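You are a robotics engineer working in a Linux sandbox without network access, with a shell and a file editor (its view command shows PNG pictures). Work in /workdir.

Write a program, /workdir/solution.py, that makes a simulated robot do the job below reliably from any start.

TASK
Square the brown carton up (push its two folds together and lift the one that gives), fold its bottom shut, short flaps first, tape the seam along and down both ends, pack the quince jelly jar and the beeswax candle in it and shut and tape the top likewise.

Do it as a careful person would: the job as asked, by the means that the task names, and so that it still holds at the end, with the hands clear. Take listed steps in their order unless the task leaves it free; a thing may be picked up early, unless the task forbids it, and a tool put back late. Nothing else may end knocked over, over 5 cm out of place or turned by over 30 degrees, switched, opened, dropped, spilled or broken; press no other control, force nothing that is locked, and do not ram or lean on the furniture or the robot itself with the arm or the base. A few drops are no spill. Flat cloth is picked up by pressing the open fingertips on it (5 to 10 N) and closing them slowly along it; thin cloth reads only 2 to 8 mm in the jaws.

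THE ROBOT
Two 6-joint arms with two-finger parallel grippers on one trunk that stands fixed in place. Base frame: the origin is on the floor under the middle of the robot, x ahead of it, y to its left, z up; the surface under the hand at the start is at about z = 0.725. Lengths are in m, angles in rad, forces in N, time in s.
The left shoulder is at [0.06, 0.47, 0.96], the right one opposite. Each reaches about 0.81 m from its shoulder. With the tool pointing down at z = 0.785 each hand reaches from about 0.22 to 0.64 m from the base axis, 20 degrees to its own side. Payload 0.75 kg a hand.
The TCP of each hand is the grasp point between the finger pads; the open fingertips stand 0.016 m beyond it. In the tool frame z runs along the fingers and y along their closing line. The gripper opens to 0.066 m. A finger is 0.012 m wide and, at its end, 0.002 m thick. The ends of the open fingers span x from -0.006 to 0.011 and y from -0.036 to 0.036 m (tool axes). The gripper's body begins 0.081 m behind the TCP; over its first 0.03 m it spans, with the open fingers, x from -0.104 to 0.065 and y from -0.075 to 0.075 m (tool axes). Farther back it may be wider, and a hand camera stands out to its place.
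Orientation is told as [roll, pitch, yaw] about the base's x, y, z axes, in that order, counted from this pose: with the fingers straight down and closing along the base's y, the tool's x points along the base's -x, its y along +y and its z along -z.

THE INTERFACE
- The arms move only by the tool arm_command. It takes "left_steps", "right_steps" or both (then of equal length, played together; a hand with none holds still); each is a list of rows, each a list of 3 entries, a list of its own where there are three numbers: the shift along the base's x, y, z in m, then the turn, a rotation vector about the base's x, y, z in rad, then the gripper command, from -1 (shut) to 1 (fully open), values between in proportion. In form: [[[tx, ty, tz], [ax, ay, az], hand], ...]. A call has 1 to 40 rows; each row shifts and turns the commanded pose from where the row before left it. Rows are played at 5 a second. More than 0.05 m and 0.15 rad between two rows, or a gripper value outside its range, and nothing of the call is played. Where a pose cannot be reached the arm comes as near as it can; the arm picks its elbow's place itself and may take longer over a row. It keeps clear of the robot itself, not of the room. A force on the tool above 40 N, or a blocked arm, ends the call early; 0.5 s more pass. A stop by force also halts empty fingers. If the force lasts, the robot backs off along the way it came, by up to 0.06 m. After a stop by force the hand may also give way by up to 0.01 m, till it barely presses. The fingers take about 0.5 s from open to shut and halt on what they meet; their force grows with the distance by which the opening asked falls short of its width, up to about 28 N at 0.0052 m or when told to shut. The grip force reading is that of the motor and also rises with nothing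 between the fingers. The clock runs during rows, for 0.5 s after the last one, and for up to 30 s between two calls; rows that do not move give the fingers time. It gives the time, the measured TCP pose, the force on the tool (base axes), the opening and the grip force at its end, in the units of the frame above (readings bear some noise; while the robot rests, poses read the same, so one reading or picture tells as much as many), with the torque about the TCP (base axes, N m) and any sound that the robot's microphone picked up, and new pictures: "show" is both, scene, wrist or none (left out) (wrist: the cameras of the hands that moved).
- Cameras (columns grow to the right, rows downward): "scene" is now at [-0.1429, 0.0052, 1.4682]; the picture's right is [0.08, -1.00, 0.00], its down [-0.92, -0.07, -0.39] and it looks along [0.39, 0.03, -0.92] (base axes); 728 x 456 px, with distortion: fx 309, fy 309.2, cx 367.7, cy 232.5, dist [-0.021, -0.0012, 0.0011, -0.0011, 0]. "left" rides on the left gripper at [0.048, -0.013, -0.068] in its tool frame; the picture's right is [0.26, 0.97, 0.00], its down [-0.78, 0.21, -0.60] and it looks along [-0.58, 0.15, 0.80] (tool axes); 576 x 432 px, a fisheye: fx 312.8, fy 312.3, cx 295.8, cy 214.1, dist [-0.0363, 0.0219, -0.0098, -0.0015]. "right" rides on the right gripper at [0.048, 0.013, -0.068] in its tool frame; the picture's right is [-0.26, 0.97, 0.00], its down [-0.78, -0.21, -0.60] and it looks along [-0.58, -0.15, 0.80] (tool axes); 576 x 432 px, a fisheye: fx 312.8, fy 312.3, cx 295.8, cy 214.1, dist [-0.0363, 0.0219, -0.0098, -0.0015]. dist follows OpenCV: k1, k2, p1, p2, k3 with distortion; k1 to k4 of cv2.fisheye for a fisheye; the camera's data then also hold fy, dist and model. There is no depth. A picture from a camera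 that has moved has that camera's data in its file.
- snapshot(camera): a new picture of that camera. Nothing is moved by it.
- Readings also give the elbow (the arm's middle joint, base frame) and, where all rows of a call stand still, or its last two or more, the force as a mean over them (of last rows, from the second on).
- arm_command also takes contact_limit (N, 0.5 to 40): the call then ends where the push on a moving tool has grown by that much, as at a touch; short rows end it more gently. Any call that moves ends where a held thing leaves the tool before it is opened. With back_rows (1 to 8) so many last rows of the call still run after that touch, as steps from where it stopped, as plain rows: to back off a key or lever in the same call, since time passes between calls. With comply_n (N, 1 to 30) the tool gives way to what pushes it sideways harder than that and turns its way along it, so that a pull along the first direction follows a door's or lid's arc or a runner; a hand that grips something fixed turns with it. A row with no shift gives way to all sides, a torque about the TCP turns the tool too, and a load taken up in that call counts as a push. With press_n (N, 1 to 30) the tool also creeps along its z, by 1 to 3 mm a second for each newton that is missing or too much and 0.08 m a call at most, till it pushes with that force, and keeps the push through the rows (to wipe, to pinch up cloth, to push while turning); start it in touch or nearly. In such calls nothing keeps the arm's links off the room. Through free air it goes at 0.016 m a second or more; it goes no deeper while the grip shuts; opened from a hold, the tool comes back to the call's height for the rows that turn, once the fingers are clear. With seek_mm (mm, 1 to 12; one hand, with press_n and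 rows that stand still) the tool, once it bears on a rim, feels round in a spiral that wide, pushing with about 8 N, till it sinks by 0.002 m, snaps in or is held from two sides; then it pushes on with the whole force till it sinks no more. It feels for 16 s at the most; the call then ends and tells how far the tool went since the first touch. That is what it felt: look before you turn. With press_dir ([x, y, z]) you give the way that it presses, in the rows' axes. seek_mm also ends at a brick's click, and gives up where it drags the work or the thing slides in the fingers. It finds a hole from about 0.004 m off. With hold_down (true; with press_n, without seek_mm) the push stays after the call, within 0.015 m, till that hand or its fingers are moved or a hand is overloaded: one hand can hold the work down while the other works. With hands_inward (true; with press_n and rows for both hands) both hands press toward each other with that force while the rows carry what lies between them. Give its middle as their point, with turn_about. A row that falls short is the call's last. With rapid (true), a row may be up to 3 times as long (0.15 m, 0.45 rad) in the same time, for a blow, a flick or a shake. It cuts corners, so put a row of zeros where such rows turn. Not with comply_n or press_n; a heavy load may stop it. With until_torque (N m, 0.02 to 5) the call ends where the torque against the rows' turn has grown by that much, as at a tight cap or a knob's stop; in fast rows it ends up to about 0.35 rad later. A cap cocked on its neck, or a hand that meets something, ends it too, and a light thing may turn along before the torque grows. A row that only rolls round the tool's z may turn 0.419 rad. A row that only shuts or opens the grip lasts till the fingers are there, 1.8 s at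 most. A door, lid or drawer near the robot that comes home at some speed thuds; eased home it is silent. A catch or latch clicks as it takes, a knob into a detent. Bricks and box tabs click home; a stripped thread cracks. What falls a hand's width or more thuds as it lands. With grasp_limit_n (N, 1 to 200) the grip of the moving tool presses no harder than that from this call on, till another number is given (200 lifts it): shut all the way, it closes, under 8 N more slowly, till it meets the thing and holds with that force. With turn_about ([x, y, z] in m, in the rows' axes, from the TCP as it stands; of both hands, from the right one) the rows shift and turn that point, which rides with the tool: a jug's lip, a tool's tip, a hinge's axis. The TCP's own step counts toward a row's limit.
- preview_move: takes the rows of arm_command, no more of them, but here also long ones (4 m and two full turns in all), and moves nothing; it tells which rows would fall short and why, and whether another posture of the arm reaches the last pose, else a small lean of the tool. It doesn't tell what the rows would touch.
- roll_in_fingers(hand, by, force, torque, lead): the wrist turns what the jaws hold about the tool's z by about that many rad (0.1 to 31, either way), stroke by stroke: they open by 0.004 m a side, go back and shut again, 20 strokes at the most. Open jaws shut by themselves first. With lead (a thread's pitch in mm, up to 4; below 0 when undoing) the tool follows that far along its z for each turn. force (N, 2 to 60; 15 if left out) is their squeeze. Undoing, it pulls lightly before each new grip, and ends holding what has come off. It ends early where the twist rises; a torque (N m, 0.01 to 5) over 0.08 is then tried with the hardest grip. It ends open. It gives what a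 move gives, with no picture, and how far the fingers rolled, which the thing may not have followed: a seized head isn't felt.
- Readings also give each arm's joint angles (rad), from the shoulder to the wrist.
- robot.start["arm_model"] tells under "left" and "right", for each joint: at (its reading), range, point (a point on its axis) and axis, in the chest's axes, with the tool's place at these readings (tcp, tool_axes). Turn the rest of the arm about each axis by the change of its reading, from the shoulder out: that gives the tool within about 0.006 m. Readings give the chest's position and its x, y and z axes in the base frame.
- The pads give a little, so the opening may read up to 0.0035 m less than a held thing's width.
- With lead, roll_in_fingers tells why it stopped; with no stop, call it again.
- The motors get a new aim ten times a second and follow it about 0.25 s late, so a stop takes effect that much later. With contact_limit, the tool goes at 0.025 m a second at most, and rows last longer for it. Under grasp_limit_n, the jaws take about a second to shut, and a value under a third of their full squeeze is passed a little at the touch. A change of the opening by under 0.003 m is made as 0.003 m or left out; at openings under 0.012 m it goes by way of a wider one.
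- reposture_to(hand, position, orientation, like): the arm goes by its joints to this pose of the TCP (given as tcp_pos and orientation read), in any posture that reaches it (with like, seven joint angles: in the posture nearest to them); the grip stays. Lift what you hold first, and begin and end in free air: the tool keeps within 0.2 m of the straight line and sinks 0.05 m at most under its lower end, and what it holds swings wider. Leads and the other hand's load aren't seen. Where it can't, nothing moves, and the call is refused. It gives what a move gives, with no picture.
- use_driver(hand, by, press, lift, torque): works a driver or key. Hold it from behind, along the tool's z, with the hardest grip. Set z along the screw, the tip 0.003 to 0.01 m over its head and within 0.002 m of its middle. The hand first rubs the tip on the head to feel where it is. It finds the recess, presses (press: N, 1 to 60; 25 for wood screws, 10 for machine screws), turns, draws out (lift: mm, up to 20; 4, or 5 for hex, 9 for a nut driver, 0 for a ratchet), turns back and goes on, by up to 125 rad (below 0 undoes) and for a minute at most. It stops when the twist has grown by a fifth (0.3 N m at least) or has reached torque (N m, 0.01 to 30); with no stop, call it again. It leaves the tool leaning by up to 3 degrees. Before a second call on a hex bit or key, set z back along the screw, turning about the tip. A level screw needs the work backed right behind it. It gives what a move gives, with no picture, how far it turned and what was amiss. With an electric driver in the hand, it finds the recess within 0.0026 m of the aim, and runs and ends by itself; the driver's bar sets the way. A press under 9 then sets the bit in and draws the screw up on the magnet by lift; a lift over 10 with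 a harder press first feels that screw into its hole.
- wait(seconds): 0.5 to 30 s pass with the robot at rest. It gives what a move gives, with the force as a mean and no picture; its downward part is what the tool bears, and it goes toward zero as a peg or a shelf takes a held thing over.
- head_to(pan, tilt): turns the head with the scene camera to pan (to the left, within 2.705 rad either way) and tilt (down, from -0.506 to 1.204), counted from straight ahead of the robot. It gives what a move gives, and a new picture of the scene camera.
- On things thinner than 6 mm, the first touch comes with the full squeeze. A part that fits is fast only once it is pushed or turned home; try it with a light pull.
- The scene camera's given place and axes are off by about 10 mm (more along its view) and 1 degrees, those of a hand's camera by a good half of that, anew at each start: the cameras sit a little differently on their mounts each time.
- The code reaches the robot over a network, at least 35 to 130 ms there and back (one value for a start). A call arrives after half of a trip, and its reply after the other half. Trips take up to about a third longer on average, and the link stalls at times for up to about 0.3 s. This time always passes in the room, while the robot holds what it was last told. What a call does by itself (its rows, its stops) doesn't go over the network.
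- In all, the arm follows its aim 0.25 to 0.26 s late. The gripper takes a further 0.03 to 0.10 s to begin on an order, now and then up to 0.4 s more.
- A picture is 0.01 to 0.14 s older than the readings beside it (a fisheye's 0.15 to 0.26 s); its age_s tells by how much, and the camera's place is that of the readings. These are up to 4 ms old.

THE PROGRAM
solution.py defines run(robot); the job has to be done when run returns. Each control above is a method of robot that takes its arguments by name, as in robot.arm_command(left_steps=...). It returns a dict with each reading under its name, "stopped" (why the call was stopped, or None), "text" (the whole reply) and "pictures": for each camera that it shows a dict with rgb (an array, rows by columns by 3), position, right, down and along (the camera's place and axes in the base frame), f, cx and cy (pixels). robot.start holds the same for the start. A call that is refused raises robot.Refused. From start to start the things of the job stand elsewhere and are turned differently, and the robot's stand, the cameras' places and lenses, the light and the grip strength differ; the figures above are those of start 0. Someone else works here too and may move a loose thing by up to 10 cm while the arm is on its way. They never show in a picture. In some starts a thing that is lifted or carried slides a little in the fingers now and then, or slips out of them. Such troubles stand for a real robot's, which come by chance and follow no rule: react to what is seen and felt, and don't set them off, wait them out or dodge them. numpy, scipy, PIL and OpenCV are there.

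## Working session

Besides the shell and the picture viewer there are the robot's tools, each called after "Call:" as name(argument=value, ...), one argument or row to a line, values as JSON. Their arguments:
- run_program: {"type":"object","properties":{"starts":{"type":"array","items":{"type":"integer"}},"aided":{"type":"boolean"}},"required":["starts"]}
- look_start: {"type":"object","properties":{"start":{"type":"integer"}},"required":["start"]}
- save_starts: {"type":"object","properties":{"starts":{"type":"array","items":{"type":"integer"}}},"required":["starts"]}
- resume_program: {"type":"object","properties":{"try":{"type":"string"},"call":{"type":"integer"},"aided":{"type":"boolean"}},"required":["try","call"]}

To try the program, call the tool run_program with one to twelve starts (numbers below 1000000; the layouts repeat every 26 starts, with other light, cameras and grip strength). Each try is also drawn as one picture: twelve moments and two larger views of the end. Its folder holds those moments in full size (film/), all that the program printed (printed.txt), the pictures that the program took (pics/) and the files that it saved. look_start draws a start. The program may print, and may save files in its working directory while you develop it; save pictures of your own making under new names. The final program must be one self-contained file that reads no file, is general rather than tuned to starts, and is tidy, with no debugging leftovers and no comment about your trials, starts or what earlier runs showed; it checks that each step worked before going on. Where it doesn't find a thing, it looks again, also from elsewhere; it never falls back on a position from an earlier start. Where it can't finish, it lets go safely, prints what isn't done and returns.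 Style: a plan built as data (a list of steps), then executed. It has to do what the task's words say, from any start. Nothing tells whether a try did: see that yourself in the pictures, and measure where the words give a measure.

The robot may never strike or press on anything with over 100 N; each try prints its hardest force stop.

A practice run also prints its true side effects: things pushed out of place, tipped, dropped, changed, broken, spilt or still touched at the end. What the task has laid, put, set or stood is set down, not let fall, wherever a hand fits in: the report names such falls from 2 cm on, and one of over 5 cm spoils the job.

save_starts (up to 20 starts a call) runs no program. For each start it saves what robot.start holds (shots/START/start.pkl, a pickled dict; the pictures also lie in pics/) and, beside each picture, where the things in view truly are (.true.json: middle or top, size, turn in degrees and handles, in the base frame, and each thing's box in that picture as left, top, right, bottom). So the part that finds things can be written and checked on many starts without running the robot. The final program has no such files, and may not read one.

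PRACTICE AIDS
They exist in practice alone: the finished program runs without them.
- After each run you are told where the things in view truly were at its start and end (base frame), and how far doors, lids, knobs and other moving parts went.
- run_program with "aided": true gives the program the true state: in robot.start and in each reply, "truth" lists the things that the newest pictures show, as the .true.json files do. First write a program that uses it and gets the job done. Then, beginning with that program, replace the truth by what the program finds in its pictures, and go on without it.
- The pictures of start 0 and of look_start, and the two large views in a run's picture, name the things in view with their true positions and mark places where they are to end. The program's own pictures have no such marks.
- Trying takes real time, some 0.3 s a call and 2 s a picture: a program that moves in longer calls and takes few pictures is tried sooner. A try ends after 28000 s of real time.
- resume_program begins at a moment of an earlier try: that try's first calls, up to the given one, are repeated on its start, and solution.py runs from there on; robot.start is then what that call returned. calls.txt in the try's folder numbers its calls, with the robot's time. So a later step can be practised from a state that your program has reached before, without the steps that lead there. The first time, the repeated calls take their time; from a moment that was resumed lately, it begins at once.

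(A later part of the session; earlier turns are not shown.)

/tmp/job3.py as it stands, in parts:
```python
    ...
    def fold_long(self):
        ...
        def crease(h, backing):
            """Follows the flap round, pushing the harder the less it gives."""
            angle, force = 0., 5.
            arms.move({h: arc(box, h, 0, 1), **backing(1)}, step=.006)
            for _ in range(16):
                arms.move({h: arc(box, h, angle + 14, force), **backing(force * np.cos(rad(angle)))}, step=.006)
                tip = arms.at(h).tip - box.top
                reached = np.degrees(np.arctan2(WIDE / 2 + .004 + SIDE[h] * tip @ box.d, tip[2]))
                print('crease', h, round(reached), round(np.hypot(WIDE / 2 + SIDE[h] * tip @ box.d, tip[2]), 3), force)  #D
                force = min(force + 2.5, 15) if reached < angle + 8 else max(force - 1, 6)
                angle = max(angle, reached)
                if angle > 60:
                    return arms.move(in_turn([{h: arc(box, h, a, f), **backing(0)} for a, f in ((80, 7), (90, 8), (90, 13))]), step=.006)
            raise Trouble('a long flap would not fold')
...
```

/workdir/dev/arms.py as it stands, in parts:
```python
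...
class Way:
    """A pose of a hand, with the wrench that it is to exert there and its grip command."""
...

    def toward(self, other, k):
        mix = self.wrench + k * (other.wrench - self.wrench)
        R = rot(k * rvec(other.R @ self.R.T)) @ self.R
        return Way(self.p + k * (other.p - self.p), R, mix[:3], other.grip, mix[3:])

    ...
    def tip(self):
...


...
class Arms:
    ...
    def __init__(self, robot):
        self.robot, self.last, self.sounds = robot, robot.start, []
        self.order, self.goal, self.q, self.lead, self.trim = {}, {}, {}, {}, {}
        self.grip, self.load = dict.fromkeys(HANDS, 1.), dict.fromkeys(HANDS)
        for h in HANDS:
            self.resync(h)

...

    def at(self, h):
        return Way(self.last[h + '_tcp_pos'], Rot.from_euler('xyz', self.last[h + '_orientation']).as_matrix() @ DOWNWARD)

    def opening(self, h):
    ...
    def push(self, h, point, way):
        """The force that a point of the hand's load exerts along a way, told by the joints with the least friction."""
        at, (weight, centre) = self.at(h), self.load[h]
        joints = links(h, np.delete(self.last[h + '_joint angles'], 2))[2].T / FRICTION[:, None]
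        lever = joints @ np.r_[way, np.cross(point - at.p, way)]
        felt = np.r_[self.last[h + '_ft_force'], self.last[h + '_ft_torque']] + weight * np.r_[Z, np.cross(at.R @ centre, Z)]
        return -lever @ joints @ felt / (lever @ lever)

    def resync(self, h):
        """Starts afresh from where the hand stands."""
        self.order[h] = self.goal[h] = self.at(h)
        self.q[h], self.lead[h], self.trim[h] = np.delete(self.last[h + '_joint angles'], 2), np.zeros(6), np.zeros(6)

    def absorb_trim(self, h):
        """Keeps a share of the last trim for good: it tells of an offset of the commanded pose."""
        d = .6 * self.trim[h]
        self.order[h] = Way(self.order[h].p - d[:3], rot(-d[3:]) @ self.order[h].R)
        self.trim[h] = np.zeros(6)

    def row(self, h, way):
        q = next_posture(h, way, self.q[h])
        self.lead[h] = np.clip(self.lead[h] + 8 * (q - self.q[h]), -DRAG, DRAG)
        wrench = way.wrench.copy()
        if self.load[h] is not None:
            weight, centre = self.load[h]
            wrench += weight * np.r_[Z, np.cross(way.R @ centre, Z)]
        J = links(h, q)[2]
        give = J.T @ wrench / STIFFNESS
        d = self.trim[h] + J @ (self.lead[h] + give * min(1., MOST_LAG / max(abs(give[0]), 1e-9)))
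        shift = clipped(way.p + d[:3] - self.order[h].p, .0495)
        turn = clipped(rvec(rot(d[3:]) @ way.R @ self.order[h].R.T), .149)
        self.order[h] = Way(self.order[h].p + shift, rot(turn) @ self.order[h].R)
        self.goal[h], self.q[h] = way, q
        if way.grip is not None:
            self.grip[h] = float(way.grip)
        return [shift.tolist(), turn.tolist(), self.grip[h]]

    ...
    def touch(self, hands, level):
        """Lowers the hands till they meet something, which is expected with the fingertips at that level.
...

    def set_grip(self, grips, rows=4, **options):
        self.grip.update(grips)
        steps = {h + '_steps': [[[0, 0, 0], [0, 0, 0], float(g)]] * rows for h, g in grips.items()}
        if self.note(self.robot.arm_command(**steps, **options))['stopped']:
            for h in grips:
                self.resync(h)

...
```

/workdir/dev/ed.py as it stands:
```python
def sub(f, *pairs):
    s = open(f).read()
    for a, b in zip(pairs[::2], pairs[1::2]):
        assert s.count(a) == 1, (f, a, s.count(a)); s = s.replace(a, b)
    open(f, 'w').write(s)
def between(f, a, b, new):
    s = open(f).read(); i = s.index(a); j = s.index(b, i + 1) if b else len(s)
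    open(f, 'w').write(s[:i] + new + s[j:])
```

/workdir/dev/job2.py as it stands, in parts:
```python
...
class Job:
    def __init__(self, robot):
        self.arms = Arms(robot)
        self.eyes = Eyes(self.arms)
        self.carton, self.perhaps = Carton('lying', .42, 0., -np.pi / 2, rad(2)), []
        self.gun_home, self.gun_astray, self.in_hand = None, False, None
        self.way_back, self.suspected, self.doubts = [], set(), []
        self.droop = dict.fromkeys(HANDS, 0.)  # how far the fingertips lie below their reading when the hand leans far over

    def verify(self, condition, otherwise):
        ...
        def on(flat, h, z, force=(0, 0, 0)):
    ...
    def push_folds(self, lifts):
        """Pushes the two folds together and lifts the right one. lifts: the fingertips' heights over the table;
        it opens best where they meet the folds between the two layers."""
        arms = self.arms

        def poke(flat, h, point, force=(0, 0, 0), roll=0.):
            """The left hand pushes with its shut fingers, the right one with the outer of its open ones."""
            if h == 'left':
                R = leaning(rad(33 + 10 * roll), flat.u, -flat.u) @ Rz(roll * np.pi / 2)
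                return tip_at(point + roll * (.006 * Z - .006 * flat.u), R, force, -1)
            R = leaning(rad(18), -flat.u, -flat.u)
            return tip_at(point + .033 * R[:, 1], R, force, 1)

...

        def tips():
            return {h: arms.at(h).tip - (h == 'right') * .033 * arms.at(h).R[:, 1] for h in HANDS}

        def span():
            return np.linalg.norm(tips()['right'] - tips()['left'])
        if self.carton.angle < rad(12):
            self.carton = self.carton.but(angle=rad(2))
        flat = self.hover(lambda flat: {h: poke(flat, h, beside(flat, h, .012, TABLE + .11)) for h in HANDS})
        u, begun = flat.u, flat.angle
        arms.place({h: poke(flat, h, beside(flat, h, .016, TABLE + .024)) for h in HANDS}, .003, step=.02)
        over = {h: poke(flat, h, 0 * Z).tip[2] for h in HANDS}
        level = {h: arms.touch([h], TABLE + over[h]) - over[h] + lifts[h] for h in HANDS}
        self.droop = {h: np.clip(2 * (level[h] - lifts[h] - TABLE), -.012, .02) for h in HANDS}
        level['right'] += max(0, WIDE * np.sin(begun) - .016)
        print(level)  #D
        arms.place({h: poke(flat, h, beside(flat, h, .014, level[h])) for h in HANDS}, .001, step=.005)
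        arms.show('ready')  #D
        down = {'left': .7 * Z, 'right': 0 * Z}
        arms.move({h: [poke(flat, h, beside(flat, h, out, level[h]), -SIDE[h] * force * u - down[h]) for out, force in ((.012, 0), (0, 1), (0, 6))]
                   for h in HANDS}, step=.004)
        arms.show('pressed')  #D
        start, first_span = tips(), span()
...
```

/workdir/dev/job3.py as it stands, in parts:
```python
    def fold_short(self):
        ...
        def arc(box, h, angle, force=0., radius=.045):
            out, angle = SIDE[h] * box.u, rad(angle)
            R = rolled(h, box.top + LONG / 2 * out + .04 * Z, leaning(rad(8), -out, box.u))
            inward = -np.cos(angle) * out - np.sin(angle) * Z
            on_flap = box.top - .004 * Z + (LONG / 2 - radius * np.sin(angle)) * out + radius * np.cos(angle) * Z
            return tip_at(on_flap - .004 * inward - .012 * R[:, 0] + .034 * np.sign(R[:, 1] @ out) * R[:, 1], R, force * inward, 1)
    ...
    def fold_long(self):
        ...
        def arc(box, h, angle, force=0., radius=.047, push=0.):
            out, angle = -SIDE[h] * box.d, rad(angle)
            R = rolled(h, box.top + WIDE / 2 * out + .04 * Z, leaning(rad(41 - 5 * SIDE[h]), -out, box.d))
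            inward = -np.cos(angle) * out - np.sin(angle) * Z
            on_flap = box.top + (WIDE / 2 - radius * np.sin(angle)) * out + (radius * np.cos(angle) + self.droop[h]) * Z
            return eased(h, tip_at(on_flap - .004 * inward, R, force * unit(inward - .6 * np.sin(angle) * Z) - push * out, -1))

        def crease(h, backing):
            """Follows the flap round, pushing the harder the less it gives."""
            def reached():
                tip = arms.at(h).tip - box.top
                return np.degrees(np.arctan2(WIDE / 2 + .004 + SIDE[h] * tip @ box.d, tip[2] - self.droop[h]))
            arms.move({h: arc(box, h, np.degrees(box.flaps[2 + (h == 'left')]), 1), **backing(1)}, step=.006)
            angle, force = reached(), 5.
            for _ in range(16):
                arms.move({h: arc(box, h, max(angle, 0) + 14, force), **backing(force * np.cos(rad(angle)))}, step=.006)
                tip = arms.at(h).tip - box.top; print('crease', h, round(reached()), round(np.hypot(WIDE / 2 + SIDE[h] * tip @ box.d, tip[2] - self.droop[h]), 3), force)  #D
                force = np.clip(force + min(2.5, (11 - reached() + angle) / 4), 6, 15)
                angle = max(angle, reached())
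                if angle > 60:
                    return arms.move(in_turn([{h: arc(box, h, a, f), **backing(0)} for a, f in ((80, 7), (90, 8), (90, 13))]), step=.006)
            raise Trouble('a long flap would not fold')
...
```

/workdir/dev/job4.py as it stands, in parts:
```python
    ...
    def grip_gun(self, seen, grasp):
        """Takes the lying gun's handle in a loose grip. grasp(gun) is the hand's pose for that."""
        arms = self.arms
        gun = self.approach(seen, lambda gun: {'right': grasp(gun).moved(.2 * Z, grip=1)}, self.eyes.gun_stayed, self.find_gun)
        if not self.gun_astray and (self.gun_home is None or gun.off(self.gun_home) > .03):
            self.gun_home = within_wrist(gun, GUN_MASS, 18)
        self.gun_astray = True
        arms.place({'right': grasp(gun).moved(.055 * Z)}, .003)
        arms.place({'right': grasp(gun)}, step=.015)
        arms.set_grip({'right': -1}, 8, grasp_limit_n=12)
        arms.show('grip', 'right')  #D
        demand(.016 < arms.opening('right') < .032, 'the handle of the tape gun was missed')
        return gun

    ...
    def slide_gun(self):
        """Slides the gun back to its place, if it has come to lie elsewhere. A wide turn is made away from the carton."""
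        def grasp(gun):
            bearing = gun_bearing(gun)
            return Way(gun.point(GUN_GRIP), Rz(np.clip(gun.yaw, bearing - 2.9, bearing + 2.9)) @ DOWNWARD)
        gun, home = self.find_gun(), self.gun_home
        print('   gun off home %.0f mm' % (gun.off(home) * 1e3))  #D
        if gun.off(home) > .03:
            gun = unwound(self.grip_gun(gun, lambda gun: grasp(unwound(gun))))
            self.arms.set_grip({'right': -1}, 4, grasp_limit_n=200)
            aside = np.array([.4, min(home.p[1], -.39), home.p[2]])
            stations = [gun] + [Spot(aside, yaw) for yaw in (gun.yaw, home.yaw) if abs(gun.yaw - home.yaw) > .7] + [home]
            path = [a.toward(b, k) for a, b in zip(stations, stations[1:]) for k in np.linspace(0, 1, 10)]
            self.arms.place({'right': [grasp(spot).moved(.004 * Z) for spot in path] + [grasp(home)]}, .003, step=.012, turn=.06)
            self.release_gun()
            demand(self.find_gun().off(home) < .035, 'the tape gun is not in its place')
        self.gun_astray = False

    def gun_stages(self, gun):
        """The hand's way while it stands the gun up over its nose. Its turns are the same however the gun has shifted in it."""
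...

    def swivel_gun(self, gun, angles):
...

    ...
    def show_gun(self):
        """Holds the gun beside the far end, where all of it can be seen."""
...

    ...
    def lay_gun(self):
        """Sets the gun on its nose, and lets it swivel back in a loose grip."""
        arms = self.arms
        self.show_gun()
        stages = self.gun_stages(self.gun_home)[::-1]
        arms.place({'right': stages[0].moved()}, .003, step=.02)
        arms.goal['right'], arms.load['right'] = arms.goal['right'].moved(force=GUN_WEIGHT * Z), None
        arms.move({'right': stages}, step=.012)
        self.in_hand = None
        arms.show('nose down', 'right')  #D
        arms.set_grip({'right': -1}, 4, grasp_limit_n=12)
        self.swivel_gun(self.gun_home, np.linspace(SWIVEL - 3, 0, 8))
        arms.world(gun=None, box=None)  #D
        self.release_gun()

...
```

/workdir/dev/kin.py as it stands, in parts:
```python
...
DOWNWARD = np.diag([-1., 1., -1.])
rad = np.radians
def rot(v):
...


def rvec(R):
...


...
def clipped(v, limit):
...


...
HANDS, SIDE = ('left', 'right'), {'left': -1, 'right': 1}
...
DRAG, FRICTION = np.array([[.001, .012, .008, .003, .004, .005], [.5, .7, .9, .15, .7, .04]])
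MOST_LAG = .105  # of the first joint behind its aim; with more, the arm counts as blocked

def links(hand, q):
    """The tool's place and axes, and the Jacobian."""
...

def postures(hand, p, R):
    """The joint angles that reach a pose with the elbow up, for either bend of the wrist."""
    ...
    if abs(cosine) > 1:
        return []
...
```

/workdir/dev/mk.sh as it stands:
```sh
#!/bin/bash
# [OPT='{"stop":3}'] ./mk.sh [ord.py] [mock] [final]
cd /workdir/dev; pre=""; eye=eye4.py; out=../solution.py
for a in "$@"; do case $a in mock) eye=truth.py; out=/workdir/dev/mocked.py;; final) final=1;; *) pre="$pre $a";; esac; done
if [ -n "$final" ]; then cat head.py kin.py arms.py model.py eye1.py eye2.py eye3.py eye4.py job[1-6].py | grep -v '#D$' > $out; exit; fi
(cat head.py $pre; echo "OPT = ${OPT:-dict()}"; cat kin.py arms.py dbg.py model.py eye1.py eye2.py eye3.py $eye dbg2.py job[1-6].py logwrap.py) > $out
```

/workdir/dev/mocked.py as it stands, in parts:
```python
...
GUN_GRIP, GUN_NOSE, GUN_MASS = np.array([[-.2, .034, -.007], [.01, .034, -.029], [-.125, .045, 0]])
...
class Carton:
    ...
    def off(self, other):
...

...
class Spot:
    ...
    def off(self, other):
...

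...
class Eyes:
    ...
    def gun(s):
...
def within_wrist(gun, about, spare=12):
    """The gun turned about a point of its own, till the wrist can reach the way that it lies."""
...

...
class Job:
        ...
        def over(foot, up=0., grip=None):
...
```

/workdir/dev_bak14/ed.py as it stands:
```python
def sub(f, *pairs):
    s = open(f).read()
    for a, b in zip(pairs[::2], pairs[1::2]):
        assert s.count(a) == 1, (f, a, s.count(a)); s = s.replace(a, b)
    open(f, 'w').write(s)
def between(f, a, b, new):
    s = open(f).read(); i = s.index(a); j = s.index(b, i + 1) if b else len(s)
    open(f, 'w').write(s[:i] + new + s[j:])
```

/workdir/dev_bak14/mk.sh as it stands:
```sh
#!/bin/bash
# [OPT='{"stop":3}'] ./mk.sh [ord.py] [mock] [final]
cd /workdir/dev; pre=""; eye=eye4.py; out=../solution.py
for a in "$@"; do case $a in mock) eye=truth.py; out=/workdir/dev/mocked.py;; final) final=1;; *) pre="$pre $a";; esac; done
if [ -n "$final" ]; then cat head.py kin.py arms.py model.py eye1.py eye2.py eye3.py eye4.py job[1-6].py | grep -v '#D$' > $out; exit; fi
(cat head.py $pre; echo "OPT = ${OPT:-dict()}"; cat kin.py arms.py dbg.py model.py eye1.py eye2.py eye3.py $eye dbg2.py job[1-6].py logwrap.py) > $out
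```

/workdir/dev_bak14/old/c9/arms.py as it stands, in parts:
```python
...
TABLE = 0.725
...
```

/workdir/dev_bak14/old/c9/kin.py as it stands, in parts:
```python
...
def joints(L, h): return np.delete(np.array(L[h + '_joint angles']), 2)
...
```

```bash
cd /workdir/dev && cp -r /workdir/dev /workdir/dev_bak15 2>/dev/null; grep -n droop *.py | grep -v "^t[0-9]\|mocked" | cut -c1-60; python3 - <<'E'
from ed import *
sub('kin.py', "MOST_LAG = .105", "ASKEW = np.array([-.33, -.075, 0, 1, 0, 0])  # how the joints are off their readings, for each radian that the forearm is\nMOST_LAG = .105",
'''def postures(hand, p, R):''', '''def strayed(hand, q, askew):
    """The tool's shift and turn, when the joints are that much askew."""
    (p, R, _), (true_p, true_R, _) = links(hand, q), links(hand, q + askew * ASKEW)
    return np.r_[true_p - p, rvec(true_R @ R.T)]


def postures(hand, p, R):''')
sub('arms.py', '''        self.grip, self.load = dict.fromkeys(HANDS, 1.), dict.fromkeys(HANDS)
''', '''        self.grip, self.load, self.askew = dict.fromkeys(HANDS, 1.), dict.fromkeys(HANDS), dict.fromkeys(HANDS, 0.)
''',
'''    def at(self, h):
        return Way(self.last[h + '_tcp_pos'], Rot.from_euler('xyz', self.last[h + '_orientation']).as_matrix() @ DOWNWARD)
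''', '''    def joints(self, h):
        return np.delete(self.last[h + '_joint angles'], 2)

    def read(self, h):
        return Way(self.last[h + '_tcp_pos'], Rot.from_euler('xyz', self.last[h + '_orientation']).as_matrix() @ DOWNWARD)

    def at(self, h):
        return self.read(h).plus(strayed(h, self.joints(h), self.askew[h]))
''',
"links(h, np.delete(self.last[h + '_joint angles'], 2))[2].T", "links(h, self.joints(h))[2].T",
'''        self.order[h] = self.goal[h] = self.at(h)
        self.q[h], self.lead[h], self.trim[h] = np.delete(self.last[h + '_joint angles'], 2), np.zeros(6), np.zeros(6)
''', '''        self.order[h], self.goal[h] = self.read(h), self.at(h)
        self.q[h], self.lead[h], self.trim[h] = self.joints(h) + self.askew[h] * ASKEW, np.zeros(6), np.zeros(6)
''',
'''        d = .6 * self.trim[h]
        self.order[h] = Way(self.order[h].p - d[:3], rot(-d[3:]) @ self.order[h].R)
        self.trim[h] = np.zeros(6)
''', '''        self.order[h], self.trim[h] = self.order[h].plus(-.6 * self.trim[h]), np.zeros(6)
''',
'''        d = self.trim[h] + J @ (self.lead[h] + give * min(1., MOST_LAG / max(abs(give[0]), 1e-9)))
        shift = clipped(way.p + d[:3] - self.order[h].p, .0495)
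        turn = clipped(rvec(rot(d[3:]) @ way.R @ self.order[h].R.T), .149)
        self.order[h] = Way(self.order[h].p + shift, rot(turn) @ self.order[h].R)
''', '''        give *= min(1., MOST_LAG / max(abs(give[0]), 1e-9))
        aim = way.plus(strayed(h, q, -self.askew[h])).plus(self.trim[h] + links(h, q - self.askew[h] * ASKEW)[2] @ (self.lead[h] + give))
        shift, turn = clipped(aim.p - self.order[h].p, .0495), clipped(rvec(aim.R @ self.order[h].R.T), .149)
        self.order[h] = self.order[h].plus(np.r_[shift, turn])
''',
'''    def toward(self, other, k):
''', '''    def plus(self, twist):
        return Way(self.p + twist[:3], rot(twist[3:]) @ self.R)

    def toward(self, other, k):
''',
'''    def set_grip(self''', '''    def gauge(self, h, finger, level):
        """Touches a known level with the hand leaning, which tells how far its joints are askew.
        finger(way) is the point that touches. Tells its level as it is reckoned from now on."""
        self.touch([h], level + (self.goal[h].tip - finger(self.goal[h]))[2])
        self.askew[h] = min(rad(np.arange(-7, 7.1, .2)), key=lambda a: abs(finger(self.read(h).plus(strayed(h, self.joints(h), a)))[2] - level))
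        self.resync(h)
        print('askew', h, np.degrees(self.askew[h]).round(1))  #D
        return finger(self.at(h))[2]

    def set_grip(self''')
sub('job2.py', '''        self.droop = dict.fromkeys(HANDS, 0.)  # how far the fingertips lie below their reading when the hand leans far over
''', '',
'''        def tips():
            return {h: arms.at(h).tip - (h == 'right') * .033 * arms.at(h).R[:, 1] for h in HANDS}
''', '''        def tips():
            return {h: fingers[h](arms.at(h)) for h in HANDS}
''',
'''        it opens best where they meet the folds between the two layers."""
        arms = self.arms
''', '''        it opens best where they meet the folds between the two layers."""
        arms, fingers = self.arms, {'left': lambda way: way.tip, 'right': lambda way: way.tip - .033 * way.R[:, 1]}
''',
'''        over = {h: poke(flat, h, 0 * Z).tip[2] for h in HANDS}
        level = {h: arms.touch([h], TABLE + over[h]) - over[h] + lifts[h] for h in HANDS}
        self.droop = {h: np.clip(2 * (level[h] - lifts[h] - TABLE), -.012, .02) for h in HANDS}
''', '''        level = {h: arms.gauge(h, fingers[h], TABLE) + lifts[h] for h in HANDS}
''')
sub('job3.py', "(radius * np.cos(angle) + self.droop[h]) * Z", "radius * np.cos(angle) * Z", "box.d, tip[2] - self.droop[h]))", "box.d, tip[2]))", "tip[2] - self.droop[h]), 3)", "tip[2]), 3)")
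E
grep -n "def push" -A8 arms.py | head -12; ./mk.sh mock && NEAR=.008 python3 mock.py ../shots/7 2>&1 | tail -8 | cut -c1-200
```

```text
job2.py:33:        self.droop = dict.fromkeys(HANDS, 0.)  # 
job2.py:120:        self.droop = {h: np.clip(2 * (level[h] -
job3.py:36:            on_flap = box.top + (WIDE / 2 - radiu
job3.py:43:                return np.degrees(np.arctan2(WIDE
job3.py:48:                tip = arms.at(h).tip - box.top; p
ord.py:1:RESUME = b'\x80\x04\x95\x97\t\x00\x00\x00\x00\x00\x
93:    def push(self, h, point, way):
94-        """The force that a point of the hand's load exerts along a way, told by the joints with the least friction."""
95-        at, (weight, centre) = self.at(h), self.load[h]
96-        joints = links(h, self.joints(h))[2].T / FRICTION[:, None]
97-        lever = joints @ np.r_[way, np.cross(point - at.p, way)]
98-        felt = np.r_[self.last[h + '_ft_force'], self.last[h + '_ft_torque']] + weight * np.r_[Z, np.cross(at.R @ centre, Z)]
99-        return -lever @ joints @ felt / (lever @ lever)
100-
101-    def resync(self, h):
   ## near lay_gun:1399 {'gun-table': -0.001}
nose down r t 723.5 [  14.    4.  119.    1.   62. -161.] p [ 0.363 -0.388  0.891] e [-0. -1.  2.] [-0. -1. -0.] F [1.2, 0.2, -0.1] op 0.0
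   ## near set_grip:304 {'gun-table': 0.004}
   ## near swivel_gun:1358 {'gun-board': 0.001, 'gun-table': -0.131}
   gun off home 11 mm
==== STEP 29 check_tape t 740.9
==== STEP 30 end t 740.9
Done.
```

```bash
cd /workdir/dev && python3 - <<'E'
from ed import *
sub('job4.py', '''gun.off(self.gun_home) > .03):
            self.gun_home = within_wrist(gun, GUN_MASS, 18)
''', '''gun.off(self.gun_home) > .036):
            self.gun_home = gun
''',
'''        arms = self.arms
        self.show_gun()
        stages = self.gun_stages(self.gun_home)[::-1]
''', '''        arms, place = self.arms, within_wrist(self.gun_home, GUN_MASS, 18)
        self.show_gun()
        stages = self.gun_stages(place)[::-1]
''', "self.swivel_gun(self.gun_home, np", "self.swivel_gun(place, np",
"        if gun.off(home) > .03:\n", "        if gun.off(home) > .028:\n")
E
./mk.sh mock && NEAR=.008 python3 mock.py ../shots/4 2>&1 | grep -a "askew\|off home\|Done\|Setback\|Not\|Error" | cut -c1-200; ./mk.sh
```

```text
askew left 0.4
askew right 1.0
   gun off home 0 mm
   gun off home 0 mm
Done.
```

Call:
run_program(
  starts=[21,19,2,15],
  aided=true,
)

```text
start 21: the program ran to its end; ended at 988 s after 598 calls; force stops 0; side effects: none; picture: runs/095_start21/film.png
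truly, at the start (base frame, m): brown carton middle [0.367, 0.03, 0.727], turned -122.0 degrees; quince jelly jar middle [0.422, 0.282, 0.763], turned -94.0 degrees; brown carton inside top [0.33, 0.053, 0.793], turned -122.0 degrees; beeswax candle middle [0.332, 0.288, 0.76], turned -4.0 degrees; gift tray middle [0.377, 0.285, 0.732], turned -94.0 degrees; brown carton back wall middle [0.298, -0.08, 0.735], turned to 178.0 degrees (shut 90.0, open 0.0); brown carton back top flap middle [0.369, -0.125, 0.735], turned to 0.0 degrees (shut 90.0, open 0.0); brown carton left wall middle [0.386, 0.059, 0.733], turned to 2.0 degrees (shut 90.0, open 0.0); brown carton front top flap middle [0.438, -0.015, 0.727], turned to 0.0 degrees (shut 90.0, open 0.0); brown carton left top flap middle [0.454, 0.017, 0.733], turned to 0.0 degrees (shut 90.0, open 0.0); brown carton back bottom flap middle [0.227, -0.035, 0.735], turned to 0.0 degrees (shut 90.0, open 0.0); brown carton front bottom flap middle [0.297, 0.074, 0.727], turned to 0.0 degrees (shut 90.0, open 0.0); brown carton left bottom flap middle [0.319, 0.102, 0.733], turned to 0.0 degrees (shut 90.0, open 0.0); green tape gun middle [0.353, -0.284, 0.754], turned -17.0 degrees; carton leaflet middle [0.745, -0.01, 0.858], turned -101.0 degrees
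truly, at the end (base frame, m): brown carton middle [0.46, 0.002, 0.777], turned -37.0 degrees; quince jelly jar middle [0.443, -0.029, 0.762], turned -35.0 degrees; beeswax candle middle [0.406, -0.073, 0.759], turned 46.0 degrees; green tape gun middle [0.354, -0.297, 0.754], turned -18.0 degrees; gift tray middle [0.377, 0.285, 0.732], turned -94.0 degrees; brown carton back wall middle [0.386, -0.109, 0.777], turned to 93.0 degrees (shut 90.0, open 0.0); brown carton back top flap middle [0.406, -0.083, 0.828], turned to 90.7 degrees (shut 90.0, open 0.0); brown carton right top flap middle [0.478, -0.097, 0.817], turned to 103.1 degrees (shut 90.0, open 0.0); brown carton right wall middle [0.504, -0.115, 0.777], turned to 87.0 degrees (shut 90.0, open 0.0); brown carton right bottom flap middle [0.477, -0.097, 0.736], turned to 100.0 degrees (shut 90.0, open 0.0); brown carton back bottom flap middle [0.406, -0.083, 0.727], turned to 90.2 degrees (shut 90.0, open 0.0); brown carton front top flap middle [0.441, -0.025, 0.828], turned to 90.7 degrees (shut 90.0, open 0.0); brown carton left top flap middle [0.368, -0.011, 0.817], turned to 102.9 degrees (shut 90.0, open 0.0)
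truly, parts that move: brown carton back wall turns from 90 (shut) to 0 (open) degrees: 178 at the start, 57.3 to 178 on the way, 93 at the end; brown carton back top flap turns from 90 (shut) to 0 (open) degrees: 0 at the start, -0.1 to 90.9 on the way, 90.7 at the end; brown carton left wall turns from 90 (shut) to 0 (open) degrees: 2 at the start, 2 to 122.7 on the way, 87 at the end; brown carton front top flap turns from 90 (shut) to 0 (open) degrees: 0 at the start, -6.7 to 90.8 on the way, 90.7 at the end; brown carton left top flap turns from 90 (shut) to 0 (open) degrees: 0 at the start, 0 to 172 on the way, 102.9 at the end; brown carton back bottom flap turns from 90 (shut) to 0 (open) degrees: 0 at the start, -1.5 to 91 on the way, 90.2 at the end; brown carton front bottom flap turns from 90 (shut) to 0 (open) degrees: 0 at the start, -1.5 to 91 on the way, 90 at the end; brown carton left bottom flap turns from 90 (shut) to 0 (open) degrees: 0 at the start, 0 to 172 on the way, 100 at the end
>> try 0.0015 0.007 67.0
Done.

start 19: the program ran to its end; ended at 1070 s after 630 calls; force stops 0; side effects: none; picture: runs/095_start19/film.png
truly, at the start (base frame, m): brown carton middle [0.378, 0.035, 0.727], turned -110.0 degrees; quince jelly jar middle [0.422, 0.31, 0.763], turned -77.0 degrees; brown carton inside top [0.336, 0.05, 0.793], turned -110.0 degrees; beeswax candle middle [0.334, 0.29, 0.76], turned 13.0 degrees; gift tray middle [0.378, 0.3, 0.732], turned -77.0 degrees; brown carton back wall middle [0.332, -0.087, 0.735], turned to 178.0 degrees (shut 90.0, open 0.0); brown carton back top flap middle [0.411, -0.116, 0.735], turned to 0.0 degrees (shut 90.0, open 0.0); brown carton back bottom flap middle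 [0.254, -0.058, 0.735], turned to 0.0 degrees (shut 90.0, open 0.0); brown carton left wall middle [0.39, 0.068, 0.733], turned to 2.0 degrees (shut 90.0, open 0.0); brown carton front top flap middle [0.456, 0.006, 0.727], turned to 0.0 degrees (shut 90.0, open 0.0); brown carton front bottom flap middle [0.299, 0.064, 0.727], turned to 0.0 degrees (shut 90.0, open 0.0); brown carton left top flap middle [0.465, 0.04, 0.733], turned to 0.0 degrees (shut 90.0, open 0.0); brown carton left bottom flap middle [0.315, 0.096, 0.733], turned to 0.0 degrees (shut 90.0, open 0.0); green tape gun middle [0.388, -0.301, 0.754], turned 28.0 degrees
truly, at the end (base frame, m): brown carton middle [0.459, -0.001, 0.777], turned -37.0 degrees; quince jelly jar middle [0.442, -0.031, 0.761], turned -25.0 degrees; beeswax candle middle [0.409, -0.076, 0.759], turned 65.0 degrees; green tape gun middle [0.389, -0.305, 0.754], turned 25.0 degrees; gift tray middle [0.378, 0.3, 0.732], turned -77.0 degrees; brown carton back top flap middle [0.404, -0.085, 0.828], turned to 90.6 degrees (shut 90.0, open 0.0); brown carton back wall middle [0.384, -0.111, 0.777], turned to 93.0 degrees (shut 90.0, open 0.0); brown carton right top flap middle [0.477, -0.099, 0.817], turned to 102.8 degrees (shut 90.0, open 0.0); brown carton right wall middle [0.503, -0.117, 0.777], turned to 87.0 degrees (shut 90.0, open 0.0); brown carton right bottom flap middle [0.476, -0.099, 0.736], turned to 100.0 degrees (shut 90.0, open 0.0); brown carton back bottom flap middle [0.404, -0.085, 0.727], turned to 90.2 degrees (shut 90.0, open 0.0); brown carton front top flap middle [0.439, -0.027, 0.828], turned to 90.8 degrees (shut 90.0, open 0.0); brown carton left top flap middle [0.367, -0.013, 0.817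], turned to 103.1 degrees (shut 90.0, open 0.0)
truly, parts that move: brown carton back wall turns from 90 (shut) to 0 (open) degrees: 178 at the start, 59.3 to 178 on the way, 93 at the end; brown carton back top flap turns from 90 (shut) to 0 (open) degrees: 0 at the start, -1 to 90.8 on the way, 90.6 at the end; brown carton back bottom flap turns from 90 (shut) to 0 (open) degrees: 0 at the start, -0.4 to 90.8 on the way, 90.2 at the end; brown carton left wall turns from 90 (shut) to 0 (open) degrees: 2 at the start, 2 to 120.7 on the way, 87 at the end; brown carton front top flap turns from 90 (shut) to 0 (open) degrees: 0 at the start, -10.4 to 90.8 on the way, 90.8 at the end; brown carton front bottom flap turns from 90 (shut) to 0 (open) degrees: 0 at the start, -1 to 90.9 on the way, 90 at the end; brown carton left top flap turns from 90 (shut) to 0 (open) degrees: 0 at the start, -2.5 to 172 on the way, 103.1 at the end; brown carton left bottom flap turns from 90 (shut) to 0 (open) degrees: 0 at the start, -1.9 to 172 on the way, 100.5 at the end
>> try 0.0015 0.007 71.0
Done.

start 2: the program ran to its end; ended at 942 s after 575 calls; force stops 0; side effects: none; picture: runs/095_start2/film.png
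truly, at the start (base frame, m): brown carton middle [0.407, 0.024, 0.727], turned -120.0 degrees; quince jelly jar middle [0.427, 0.318, 0.763], turned -79.0 degrees; brown carton inside top [0.368, 0.046, 0.793], turned -120.0 degrees; beeswax candle middle [0.339, 0.301, 0.76], turned 11.0 degrees; gift tray middle [0.383, 0.31, 0.732], turned -79.0 degrees; brown carton back bottom flap middle [0.27, -0.047, 0.735], turned to 0.0 degrees (shut 90.0, open 0.0); brown carton back wall middle [0.343, -0.089, 0.735], turned to 178.0 degrees (shut 90.0, open 0.0); brown carton front bottom flap middle [0.334, 0.066, 0.727], turned to 0.0 degrees (shut 90.0, open 0.0); brown carton left bottom flap middle [0.355, 0.094, 0.733], turned to 0.0 degrees (shut 90.0, open 0.0); brown carton left wall middle [0.425, 0.055, 0.733], turned to 2.0 degrees (shut 90.0, open 0.0); brown carton back top flap middle [0.416, -0.13, 0.735], turned to 0.0 degrees (shut 90.0, open 0.0); brown carton front top flap middle [0.48, -0.017, 0.727], turned to 0.0 degrees (shut 90.0, open 0.0); brown carton left top flap middle [0.494, 0.015, 0.733], turned to 0.0 degrees (shut 90.0, open 0.0)
truly, at the end (base frame, m): brown carton middle [0.464, 0.014, 0.777], turned -36.0 degrees; quince jelly jar middle [0.439, -0.011, 0.762], turned -24.0 degrees; beeswax candle middle [0.406, -0.058, 0.759], turned 64.0 degrees; green tape gun middle [0.349, -0.372, 0.754], turned -13.0 degrees; gift tray middle [0.383, 0.31, 0.732], turned -79.0 degrees; brown carton back wall middle [0.391, -0.098, 0.777], turned to 93.0 degrees (shut 90.0, open 0.0); brown carton back top flap middle [0.411, -0.071, 0.828], turned to 90.4 degrees (shut 90.0, open 0.0); brown carton right top flap middle [0.483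, -0.084, 0.817], turned to 102.2 degrees (shut 90.0, open 0.0); brown carton right wall middle [0.51, -0.102, 0.777], turned to 87.0 degrees (shut 90.0, open 0.0); brown carton back bottom flap middle [0.411, -0.071, 0.727], turned to 90.2 degrees (shut 90.0, open 0.0); brown carton right bottom flap middle [0.483, -0.084, 0.736], turned to 99.6 degrees (shut 90.0, open 0.0); brown carton front top flap middle [0.445, -0.013, 0.828], turned to 90.7 degrees (shut 90.0, open 0.0)
truly, parts that move: brown carton back bottom flap turns from 90 (shut) to 0 (open) degrees: 0 at the start, -1.5 to 90.9 on the way, 90.2 at the end; brown carton back wall turns from 90 (shut) to 0 (open) degrees: 178 at the start, 55.5 to 178 on the way, 93 at the end; brown carton front bottom flap turns from 90 (shut) to 0 (open) degrees: 0 at the start, -1.5 to 90.9 on the way, 90.1 at the end; brown carton left bottom flap turns from 90 (shut) to 0 (open) degrees: 0 at the start, 0 to 172 on the way, 99.8 at the end; brown carton left wall turns from 90 (shut) to 0 (open) degrees: 2 at the start, 2 to 124.5 on the way, 87 at the end; brown carton back top flap turns from 90 (shut) to 0 (open) degrees: 0 at the start, -2.4 to 90.8 on the way, 90.4 at the end; brown carton front top flap turns from 90 (shut) to 0 (open) degrees: 0 at the start, -9.9 to 90.7 on the way, 90.7 at the end; brown carton left top flap turns from 90 (shut) to 0 (open) degrees: 0 at the start, -2.8 to 172 on the way, 102.3 at the end
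>> try 0.0015 0.007 68.0
Done.

start 15: the program ran to its end; ended at 974 s after 591 calls; force stops 0; side effects: none; picture: runs/095_start15/film.png
truly, at the start (base frame, m): brown carton middle [0.408, 0.034, 0.727], turned -114.0 degrees; quince jelly jar middle [0.443, 0.326, 0.763], turned -83.0 degrees; brown carton inside top [0.367, 0.052, 0.793], turned -114.0 degrees; beeswax candle middle [0.354, 0.314, 0.76], turned 7.0 degrees; gift tray middle [0.399, 0.32, 0.732], turned -83.0 degrees; brown carton left bottom flap middle [0.349, 0.099, 0.733], turned to 0.0 degrees (shut 90.0, open 0.0); brown carton back bottom flap middle [0.278, -0.051, 0.735], turned to 0.0 degrees (shut 90.0, open 0.0); brown carton back wall middle [0.355, -0.085, 0.735], turned to 178.0 degrees (shut 90.0, open 0.0); brown carton front bottom flap middle [0.331, 0.068, 0.727], turned to 0.0 degrees (shut 90.0, open 0.0); brown carton left wall middle [0.422, 0.066, 0.733], turned to 2.0 degrees (shut 90.0, open 0.0); brown carton back top flap middle [0.432, -0.119, 0.735], turned to 0.0 degrees (shut 90.0, open 0.0); brown carton left top flap middle [0.495, 0.033, 0.733], turned to 0.0 degrees (shut 90.0, open 0.0); brown carton front top flap middle [0.484, 0.0, 0.727], turned to 0.0 degrees (shut 90.0, open 0.0)
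truly, at the end (base frame, m): brown carton middle [0.47, 0.013, 0.777], turned -39.0 degrees; quince jelly jar middle [0.445, -0.012, 0.761], turned -28.0 degrees; beeswax candle middle [0.411, -0.056, 0.759], turned 62.0 degrees; green tape gun middle [0.35, -0.329, 0.754], turned -22.0 degrees; gift tray middle [0.399, 0.32, 0.732], turned -83.0 degrees; brown carton back wall middle [0.392, -0.095, 0.777], turned to 93.0 degrees (shut 90.0, open 0.0); brown carton back top flap middle [0.413, -0.07, 0.828], turned to 90.7 degrees (shut 90.0, open 0.0); brown carton right top flap middle [0.485, -0.086, 0.816], turned to 103.4 degrees (shut 90.0, open 0.0); brown carton right wall middle [0.511, -0.105, 0.777], turned to 87.0 degrees (shut 90.0, open 0.0); brown carton right bottom flap middle [0.484, -0.086, 0.737], turned to 100.4 degrees (shut 90.0, open 0.0); brown carton back bottom flap middle [0.413, -0.07, 0.727], turned to 90.2 degrees (shut 90.0, open 0.0); brown carton front top flap middle [0.45, -0.013, 0.828], turned to 90.8 degrees (shut 90.0, open 0.0)
truly, parts that move: brown carton left bottom flap turns from 90 (shut) to 0 (open) degrees: 0 at the start, -3.1 to 172 on the way, 100.4 at the end; brown carton back bottom flap turns from 90 (shut) to 0 (open) degrees: 0 at the start, -1.1 to 90.9 on the way, 90.2 at the end; brown carton back wall turns from 90 (shut) to 0 (open) degrees: 178 at the start, 55.6 to 178 on the way, 93 at the end; brown carton front bottom flap turns from 90 (shut) to 0 (open) degrees: 0 at the start, -1.5 to 90.9 on the way, 90 at the end; brown carton left wall turns from 90 (shut) to 0 (open) degrees: 2 at the start, 2 to 124.4 on the way, 87 at the end; brown carton back top flap turns from 90 (shut) to 0 (open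) degrees: 0 at the start, -0.8 to 90.9 on the way, 90.7 at the end; brown carton left top flap turns from 90 (shut) to 0 (open) degrees: 0 at the start, -5.1 to 172 on the way, 103.5 at the end; brown carton front top flap turns from 90 (shut) to 0 (open) degrees: 0 at the start, -9.2 to 90.8 on the way, 90.8 at the end
>> try 0.0015 0.007 73.0
Done.
```

```bash
cd /workdir/dev; for s in 21 19 2 15; do echo == $s; grep -a "askew\|^clamped.* l t\|^carried [-0-9]* l t\|sounds\|off home\|harder\|not seen" ../runs/095_start$s/log.txt | sed 's/ l t .*//' | cut -c1-70 | tr '\n' ';'; echo; done; ls ../runs/095_start21/film | tr '\n' ' '
```

```text
== 21
askew left -5.0;askew right -4.8;sounds rrrrrrrrrrrrrrrrrrrrrrs;   gun off home 15 mm;clamped 36 10;clamped 10 5;clamped 5 4;carried 5;carried 4;carried 4;clamped 55 35;clamped 35 16;clamped 16 10;clamped 10 9;carried 3;carried 3;carried 2;harder 9;harder 11;harder 13;harder 9;harder 11;harder 13;sounds rrrrrrrrrrrrrrrrrrrrrrsrsrrrrrrrrrrrrrrrsrs;   gun off home 13 mm;
== 19
askew left 1.8;askew right -3.6;sounds rrrrrrrrrrrrrrrrrrrs;   gun off home 34 mm;clamped 36 9;clamped 9 1;clamped 1 0;carried 1;carried 2;carried 1;clamped 55 35;clamped 35 22;clamped 22 21;carried 25;carried 29;carried 29;sounds rrrrrrrrrrrrrrrrrrrsrsrrrrrrrrrrrrrrrrrrrrrsrs;   gun off home 32 mm;
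== 2
askew left 2.6;askew right 1.2;sounds rrrrrrrrrrrrrrrrrrrrrs;   gun off home 4 mm;clamped 36 10;clamped 10 3;clamped 3 2;carried 2;carried 2;carried 3;clamped 55 36;clamped 36 18;clamped 18 -0;clamped -0 -4;clamped -4 -4;carried 1;carried 2;carried 2;harder 9;sounds rrrrrrrrrrrrrrrrrrrrrsrsrrrrrrrrrrrrrrrrrrrrrsrs;   gun off home 3 mm;
== 15
askew left -2.4;askew right 0.4;sounds rrrrrrrrrrrrrrrrrrrrrrs;   gun off home 8 mm;clamped 36 12;clamped 12 5;clamped 5 4;carried 3;carried 3;carried 4;clamped 55 36;clamped 36 17;clamped 17 5;clamped 5 4;carried 5;carried 4;carried 4;harder 9;sounds rrrrrrrrrrrrrrrrrrrrrrsrsrrrrrrrrrrrrrrrrrrrrrsrs;   gun off home 8 mm;
00_0s.png 01_93s.png 02_289s.png 03_412s.png 04_543s.png 05_615s.png 06_757s.png 07_803s.png 08_856s.png 09_903s.png 10_984s.png 11_988s.png 
```

View /workdir/runs/095_start21/film.png

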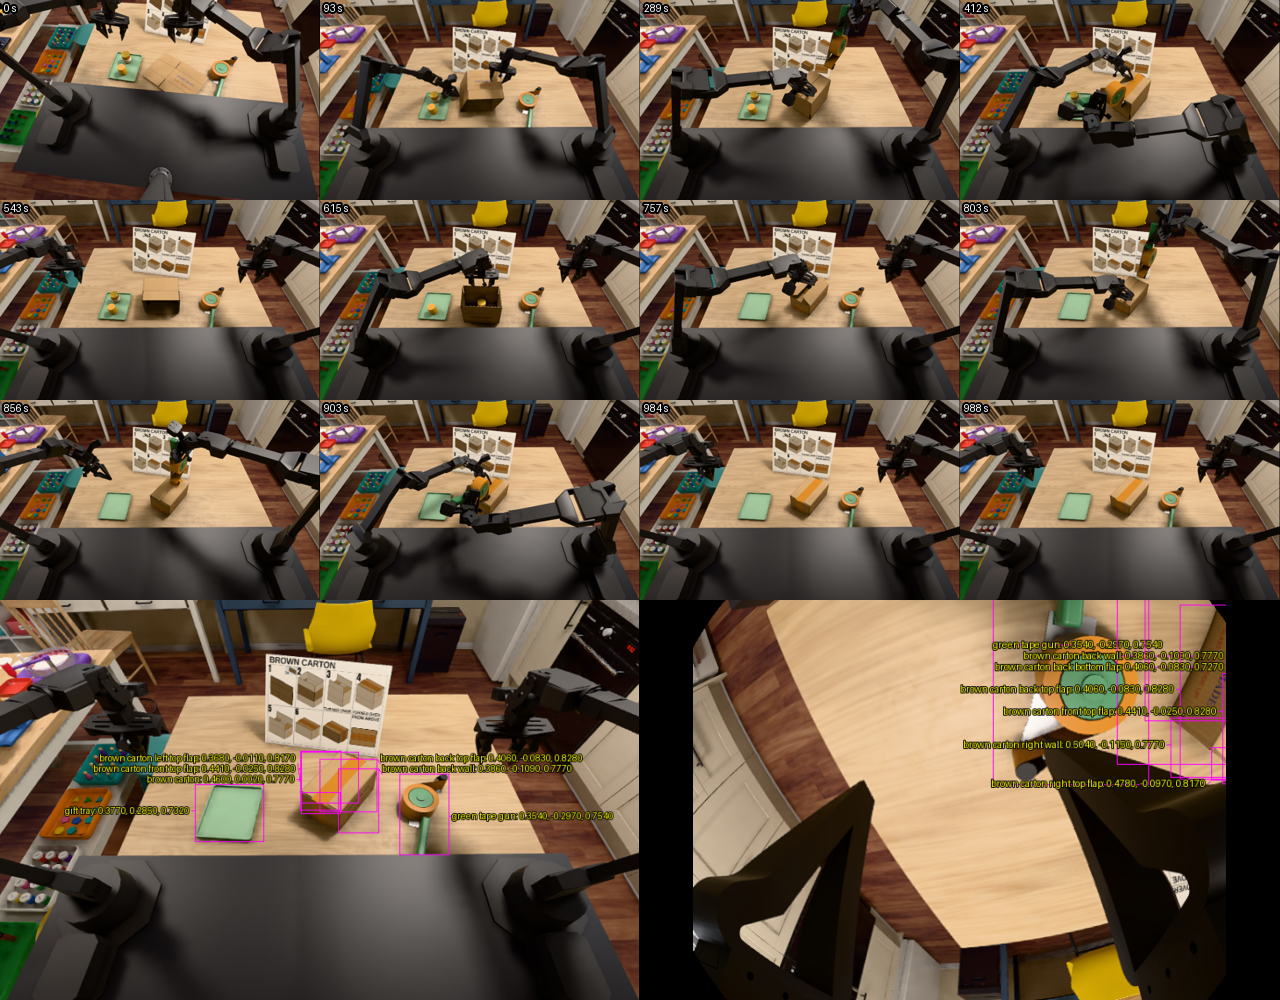

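```bash
cd /workdir/dev && awk '/STEP 25/,/STEP 30/' ../runs/095_start21/log.txt | grep -av "^ *$" | sed 's/rrrrrrrrrrrrrrrrrrrrrrs//' | cut -c1-150 | head -70
```

```text
==== STEP 25 tape_far_end t 796.9
   held q 2.89 change [1. 5. 0.] [0. 0. 1.] err [ 4. 10. -1.][1. 0. 2.]
   held q 2.90 change [-0. -3.  1.] [-1. -0. -1.] err [3. 8. 1.][-0. -0.  1.]
press -109  -1  -50 F 2.9 -4 op 0.0228 
press -104   0  -50 F 3.3 -3 op 0.0231 
press -100   0  -49 F 3.3 -3 op 0.0235 
press  -98   0  -50 F 4.1 -4 op 0.0236 r
   held q 2.93 change [ 6. 24. -6.] [0. 2. 7.] err [ 4.  5. -0.][ 1. -0.  0.]
press -114  -3  -45 F 3.6 -4 op 0.0241 rsr
press -113  -1  -41 F 3.4 -6 op 0.0241 rsr
press -113   0  -36 F 3.9 -6 op 0.0243 rsr
press -112  -0  -28 F 4.1 -6 op 0.0245 rsrr
press -111  -0  -19 F 3.9 -7 op 0.0245 rsrrr
press -110  -1  -12 F 4.3 -6 op 0.0247 rsrrr
press -108  -1   -4 F 4.7 -7 op 0.0248 rsrrr
rolled -108  -1   -4 F 4.7 -7 op 0.0248 rsrrr
   held q 2.52 change [ -1. -24. -10.] [ 0.  4. -7.] err [ 3.  2. -0.][1. 0. 0.]
press  -96  -2   10 F 0.3 8 op 0.0218 rsrrrr
press  -96  -3   10 F 0.3 10 op 0.0218 rsrrrr
   held q 2.60 change [-1. -0.  8.] [ 1. -2. -0.] err [4. 4. 0.][1. 0. 1.]
rolled  -43   5   13 F 1.6 4 op 0.0218 rsrrrrrrr
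==== STEP 26 tape_seam t 843.5
   held q 2.32 change [-0.  6. -0.] [1. 0. 1.] err [-2.  2.  3.][-0.  0.  1.]
press  -50  -4   15 F 0.5 10 op 0.0218 rsrrrrrrr
   held q 2.39 change [ 1. -4.  5.] [-1. -1. -1.] err [1. 1. 3.][-0.  0.  0.]
harder 9
harder 11
harder 13
rolled   64   7    5 F 3.6 6 op 0.0233 rsrrrrrrrrrrr
==== STEP 27 tape_near_end t 885.7
held l t 896.5 p [ 0.469 -0.051  0.847] e [5. 2. 5.] [1. 0. 1.] F [-2.0, 3.0, 16.9] op 0.0
   held q 2.32 change [3. 4. 1.] [ 1. -2. -1.] err [ 6. -2. -0.][-1.  0. -1.]
press   59   3    6 F 3.5 -0 op 0.0218 rsrrrrrrrrrrrr
press   57   3    5 F 4.3 1 op 0.0218 rsrrrrrrrrrrrr
   held q 2.29 change [1. 2. 5.] [-2. -1.  0.] err [ 7. -4.  5.][-3. -0. -1.]
harder 9
harder 11
harder 13
rolled   99   8   -4 F 6.3 1 op 0.0231 rsrrrrrrrrrrrrr
   held q 2.69 change [ 0. -2. -1.] [ 2. -0. -0.] err [-1.  3.  3.][-0.  0. -0.]
press   97  -0   -5 F -1.8 -6 op 0.0236 rsrrrrrrrrrrrrr
press   96   0   -6 F -3.0 -5 op 0.0235 rsrrrrrrrrrrrrr
press   94   1   -8 F -3.7 -5 op 0.024 rsrrrrrrrrrrrrr
press   91   1   -8 F -3.8 -4 op 0.0243 rsrrrrrrrrrrrrr
   held q 2.30 change [ -8. -34.   5.] [ 7. -3. -9.] err [-1.  2.  2.][ 0.  0. -0.]
press  112  -1  -15 F -4.5 -3 op 0.0252 rsrrrrrrrrrrrrr
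press  112  -2  -22 F -4.2 -3 op 0.0252 rsrrrrrrrrrrrrrr
press  112  -1  -30 F -4.0 -2 op 0.0252 rsrrrrrrrrrrrrrr
press  112  -2  -38 F -4.2 -2 op 0.0252 rsrrrrrrrrrrrrrrr
press  111  -1  -46 F -4.6 -2 op 0.0253 rsrrrrrrrrrrrrrrrsr
rolled  111  -1  -46 F -4.6 -2 op 0.0253 rsrrrrrrrrrrrrrrrsr
sounds rsrrrrrrrrrrrrrrrsrs
==== STEP 28 return_gun t 952.1
   held q 2.60 change [ 12.  10. -24.] [-8.  7.  3.] err [4. 5. 2.][-1. -0. -2.]
nose down r t 966.3 p [ 0.379 -0.28   0.913] e [-1. -0. -0.] [-0.  2.  0.] F [2.9, 0.9, -5.2] op 0.0218
   seen gun [ 0.368 -0.309  0.754] yaw -17 q 3.62 err [ 1. -3.  0.] 1 tilt 0
   gun off home 13 mm
==== STEP 29 check_tape t 985.4
   seen carton upright [ 0.422 -0.055] yaw -36 angle 92 [104.  87.  92.] q 1.84 err [-1. -2.  0. -1.]
   TRUE wall 87 b[? 100 ? 90] t[103 103 91 91] ton [0.46, 0.002, 0.777] y-37.0 t90 jar [0.443, -0.029, 0.762] y-35.0 t0 dle [0.406, -0.073, 0.759] y46
   tape [0.6  0.6  0.6  0.6  0.6  0.6  0.6  0.6  0.61 0.61 0.61 0.6  0.57 0.58] [0.41 0.41 0.42 0.42 0.43 0.42 0.43 0.43 0.43 0.43 0.43 0.42 0.42 0.45
==== STEP 30 end t 987.7
```

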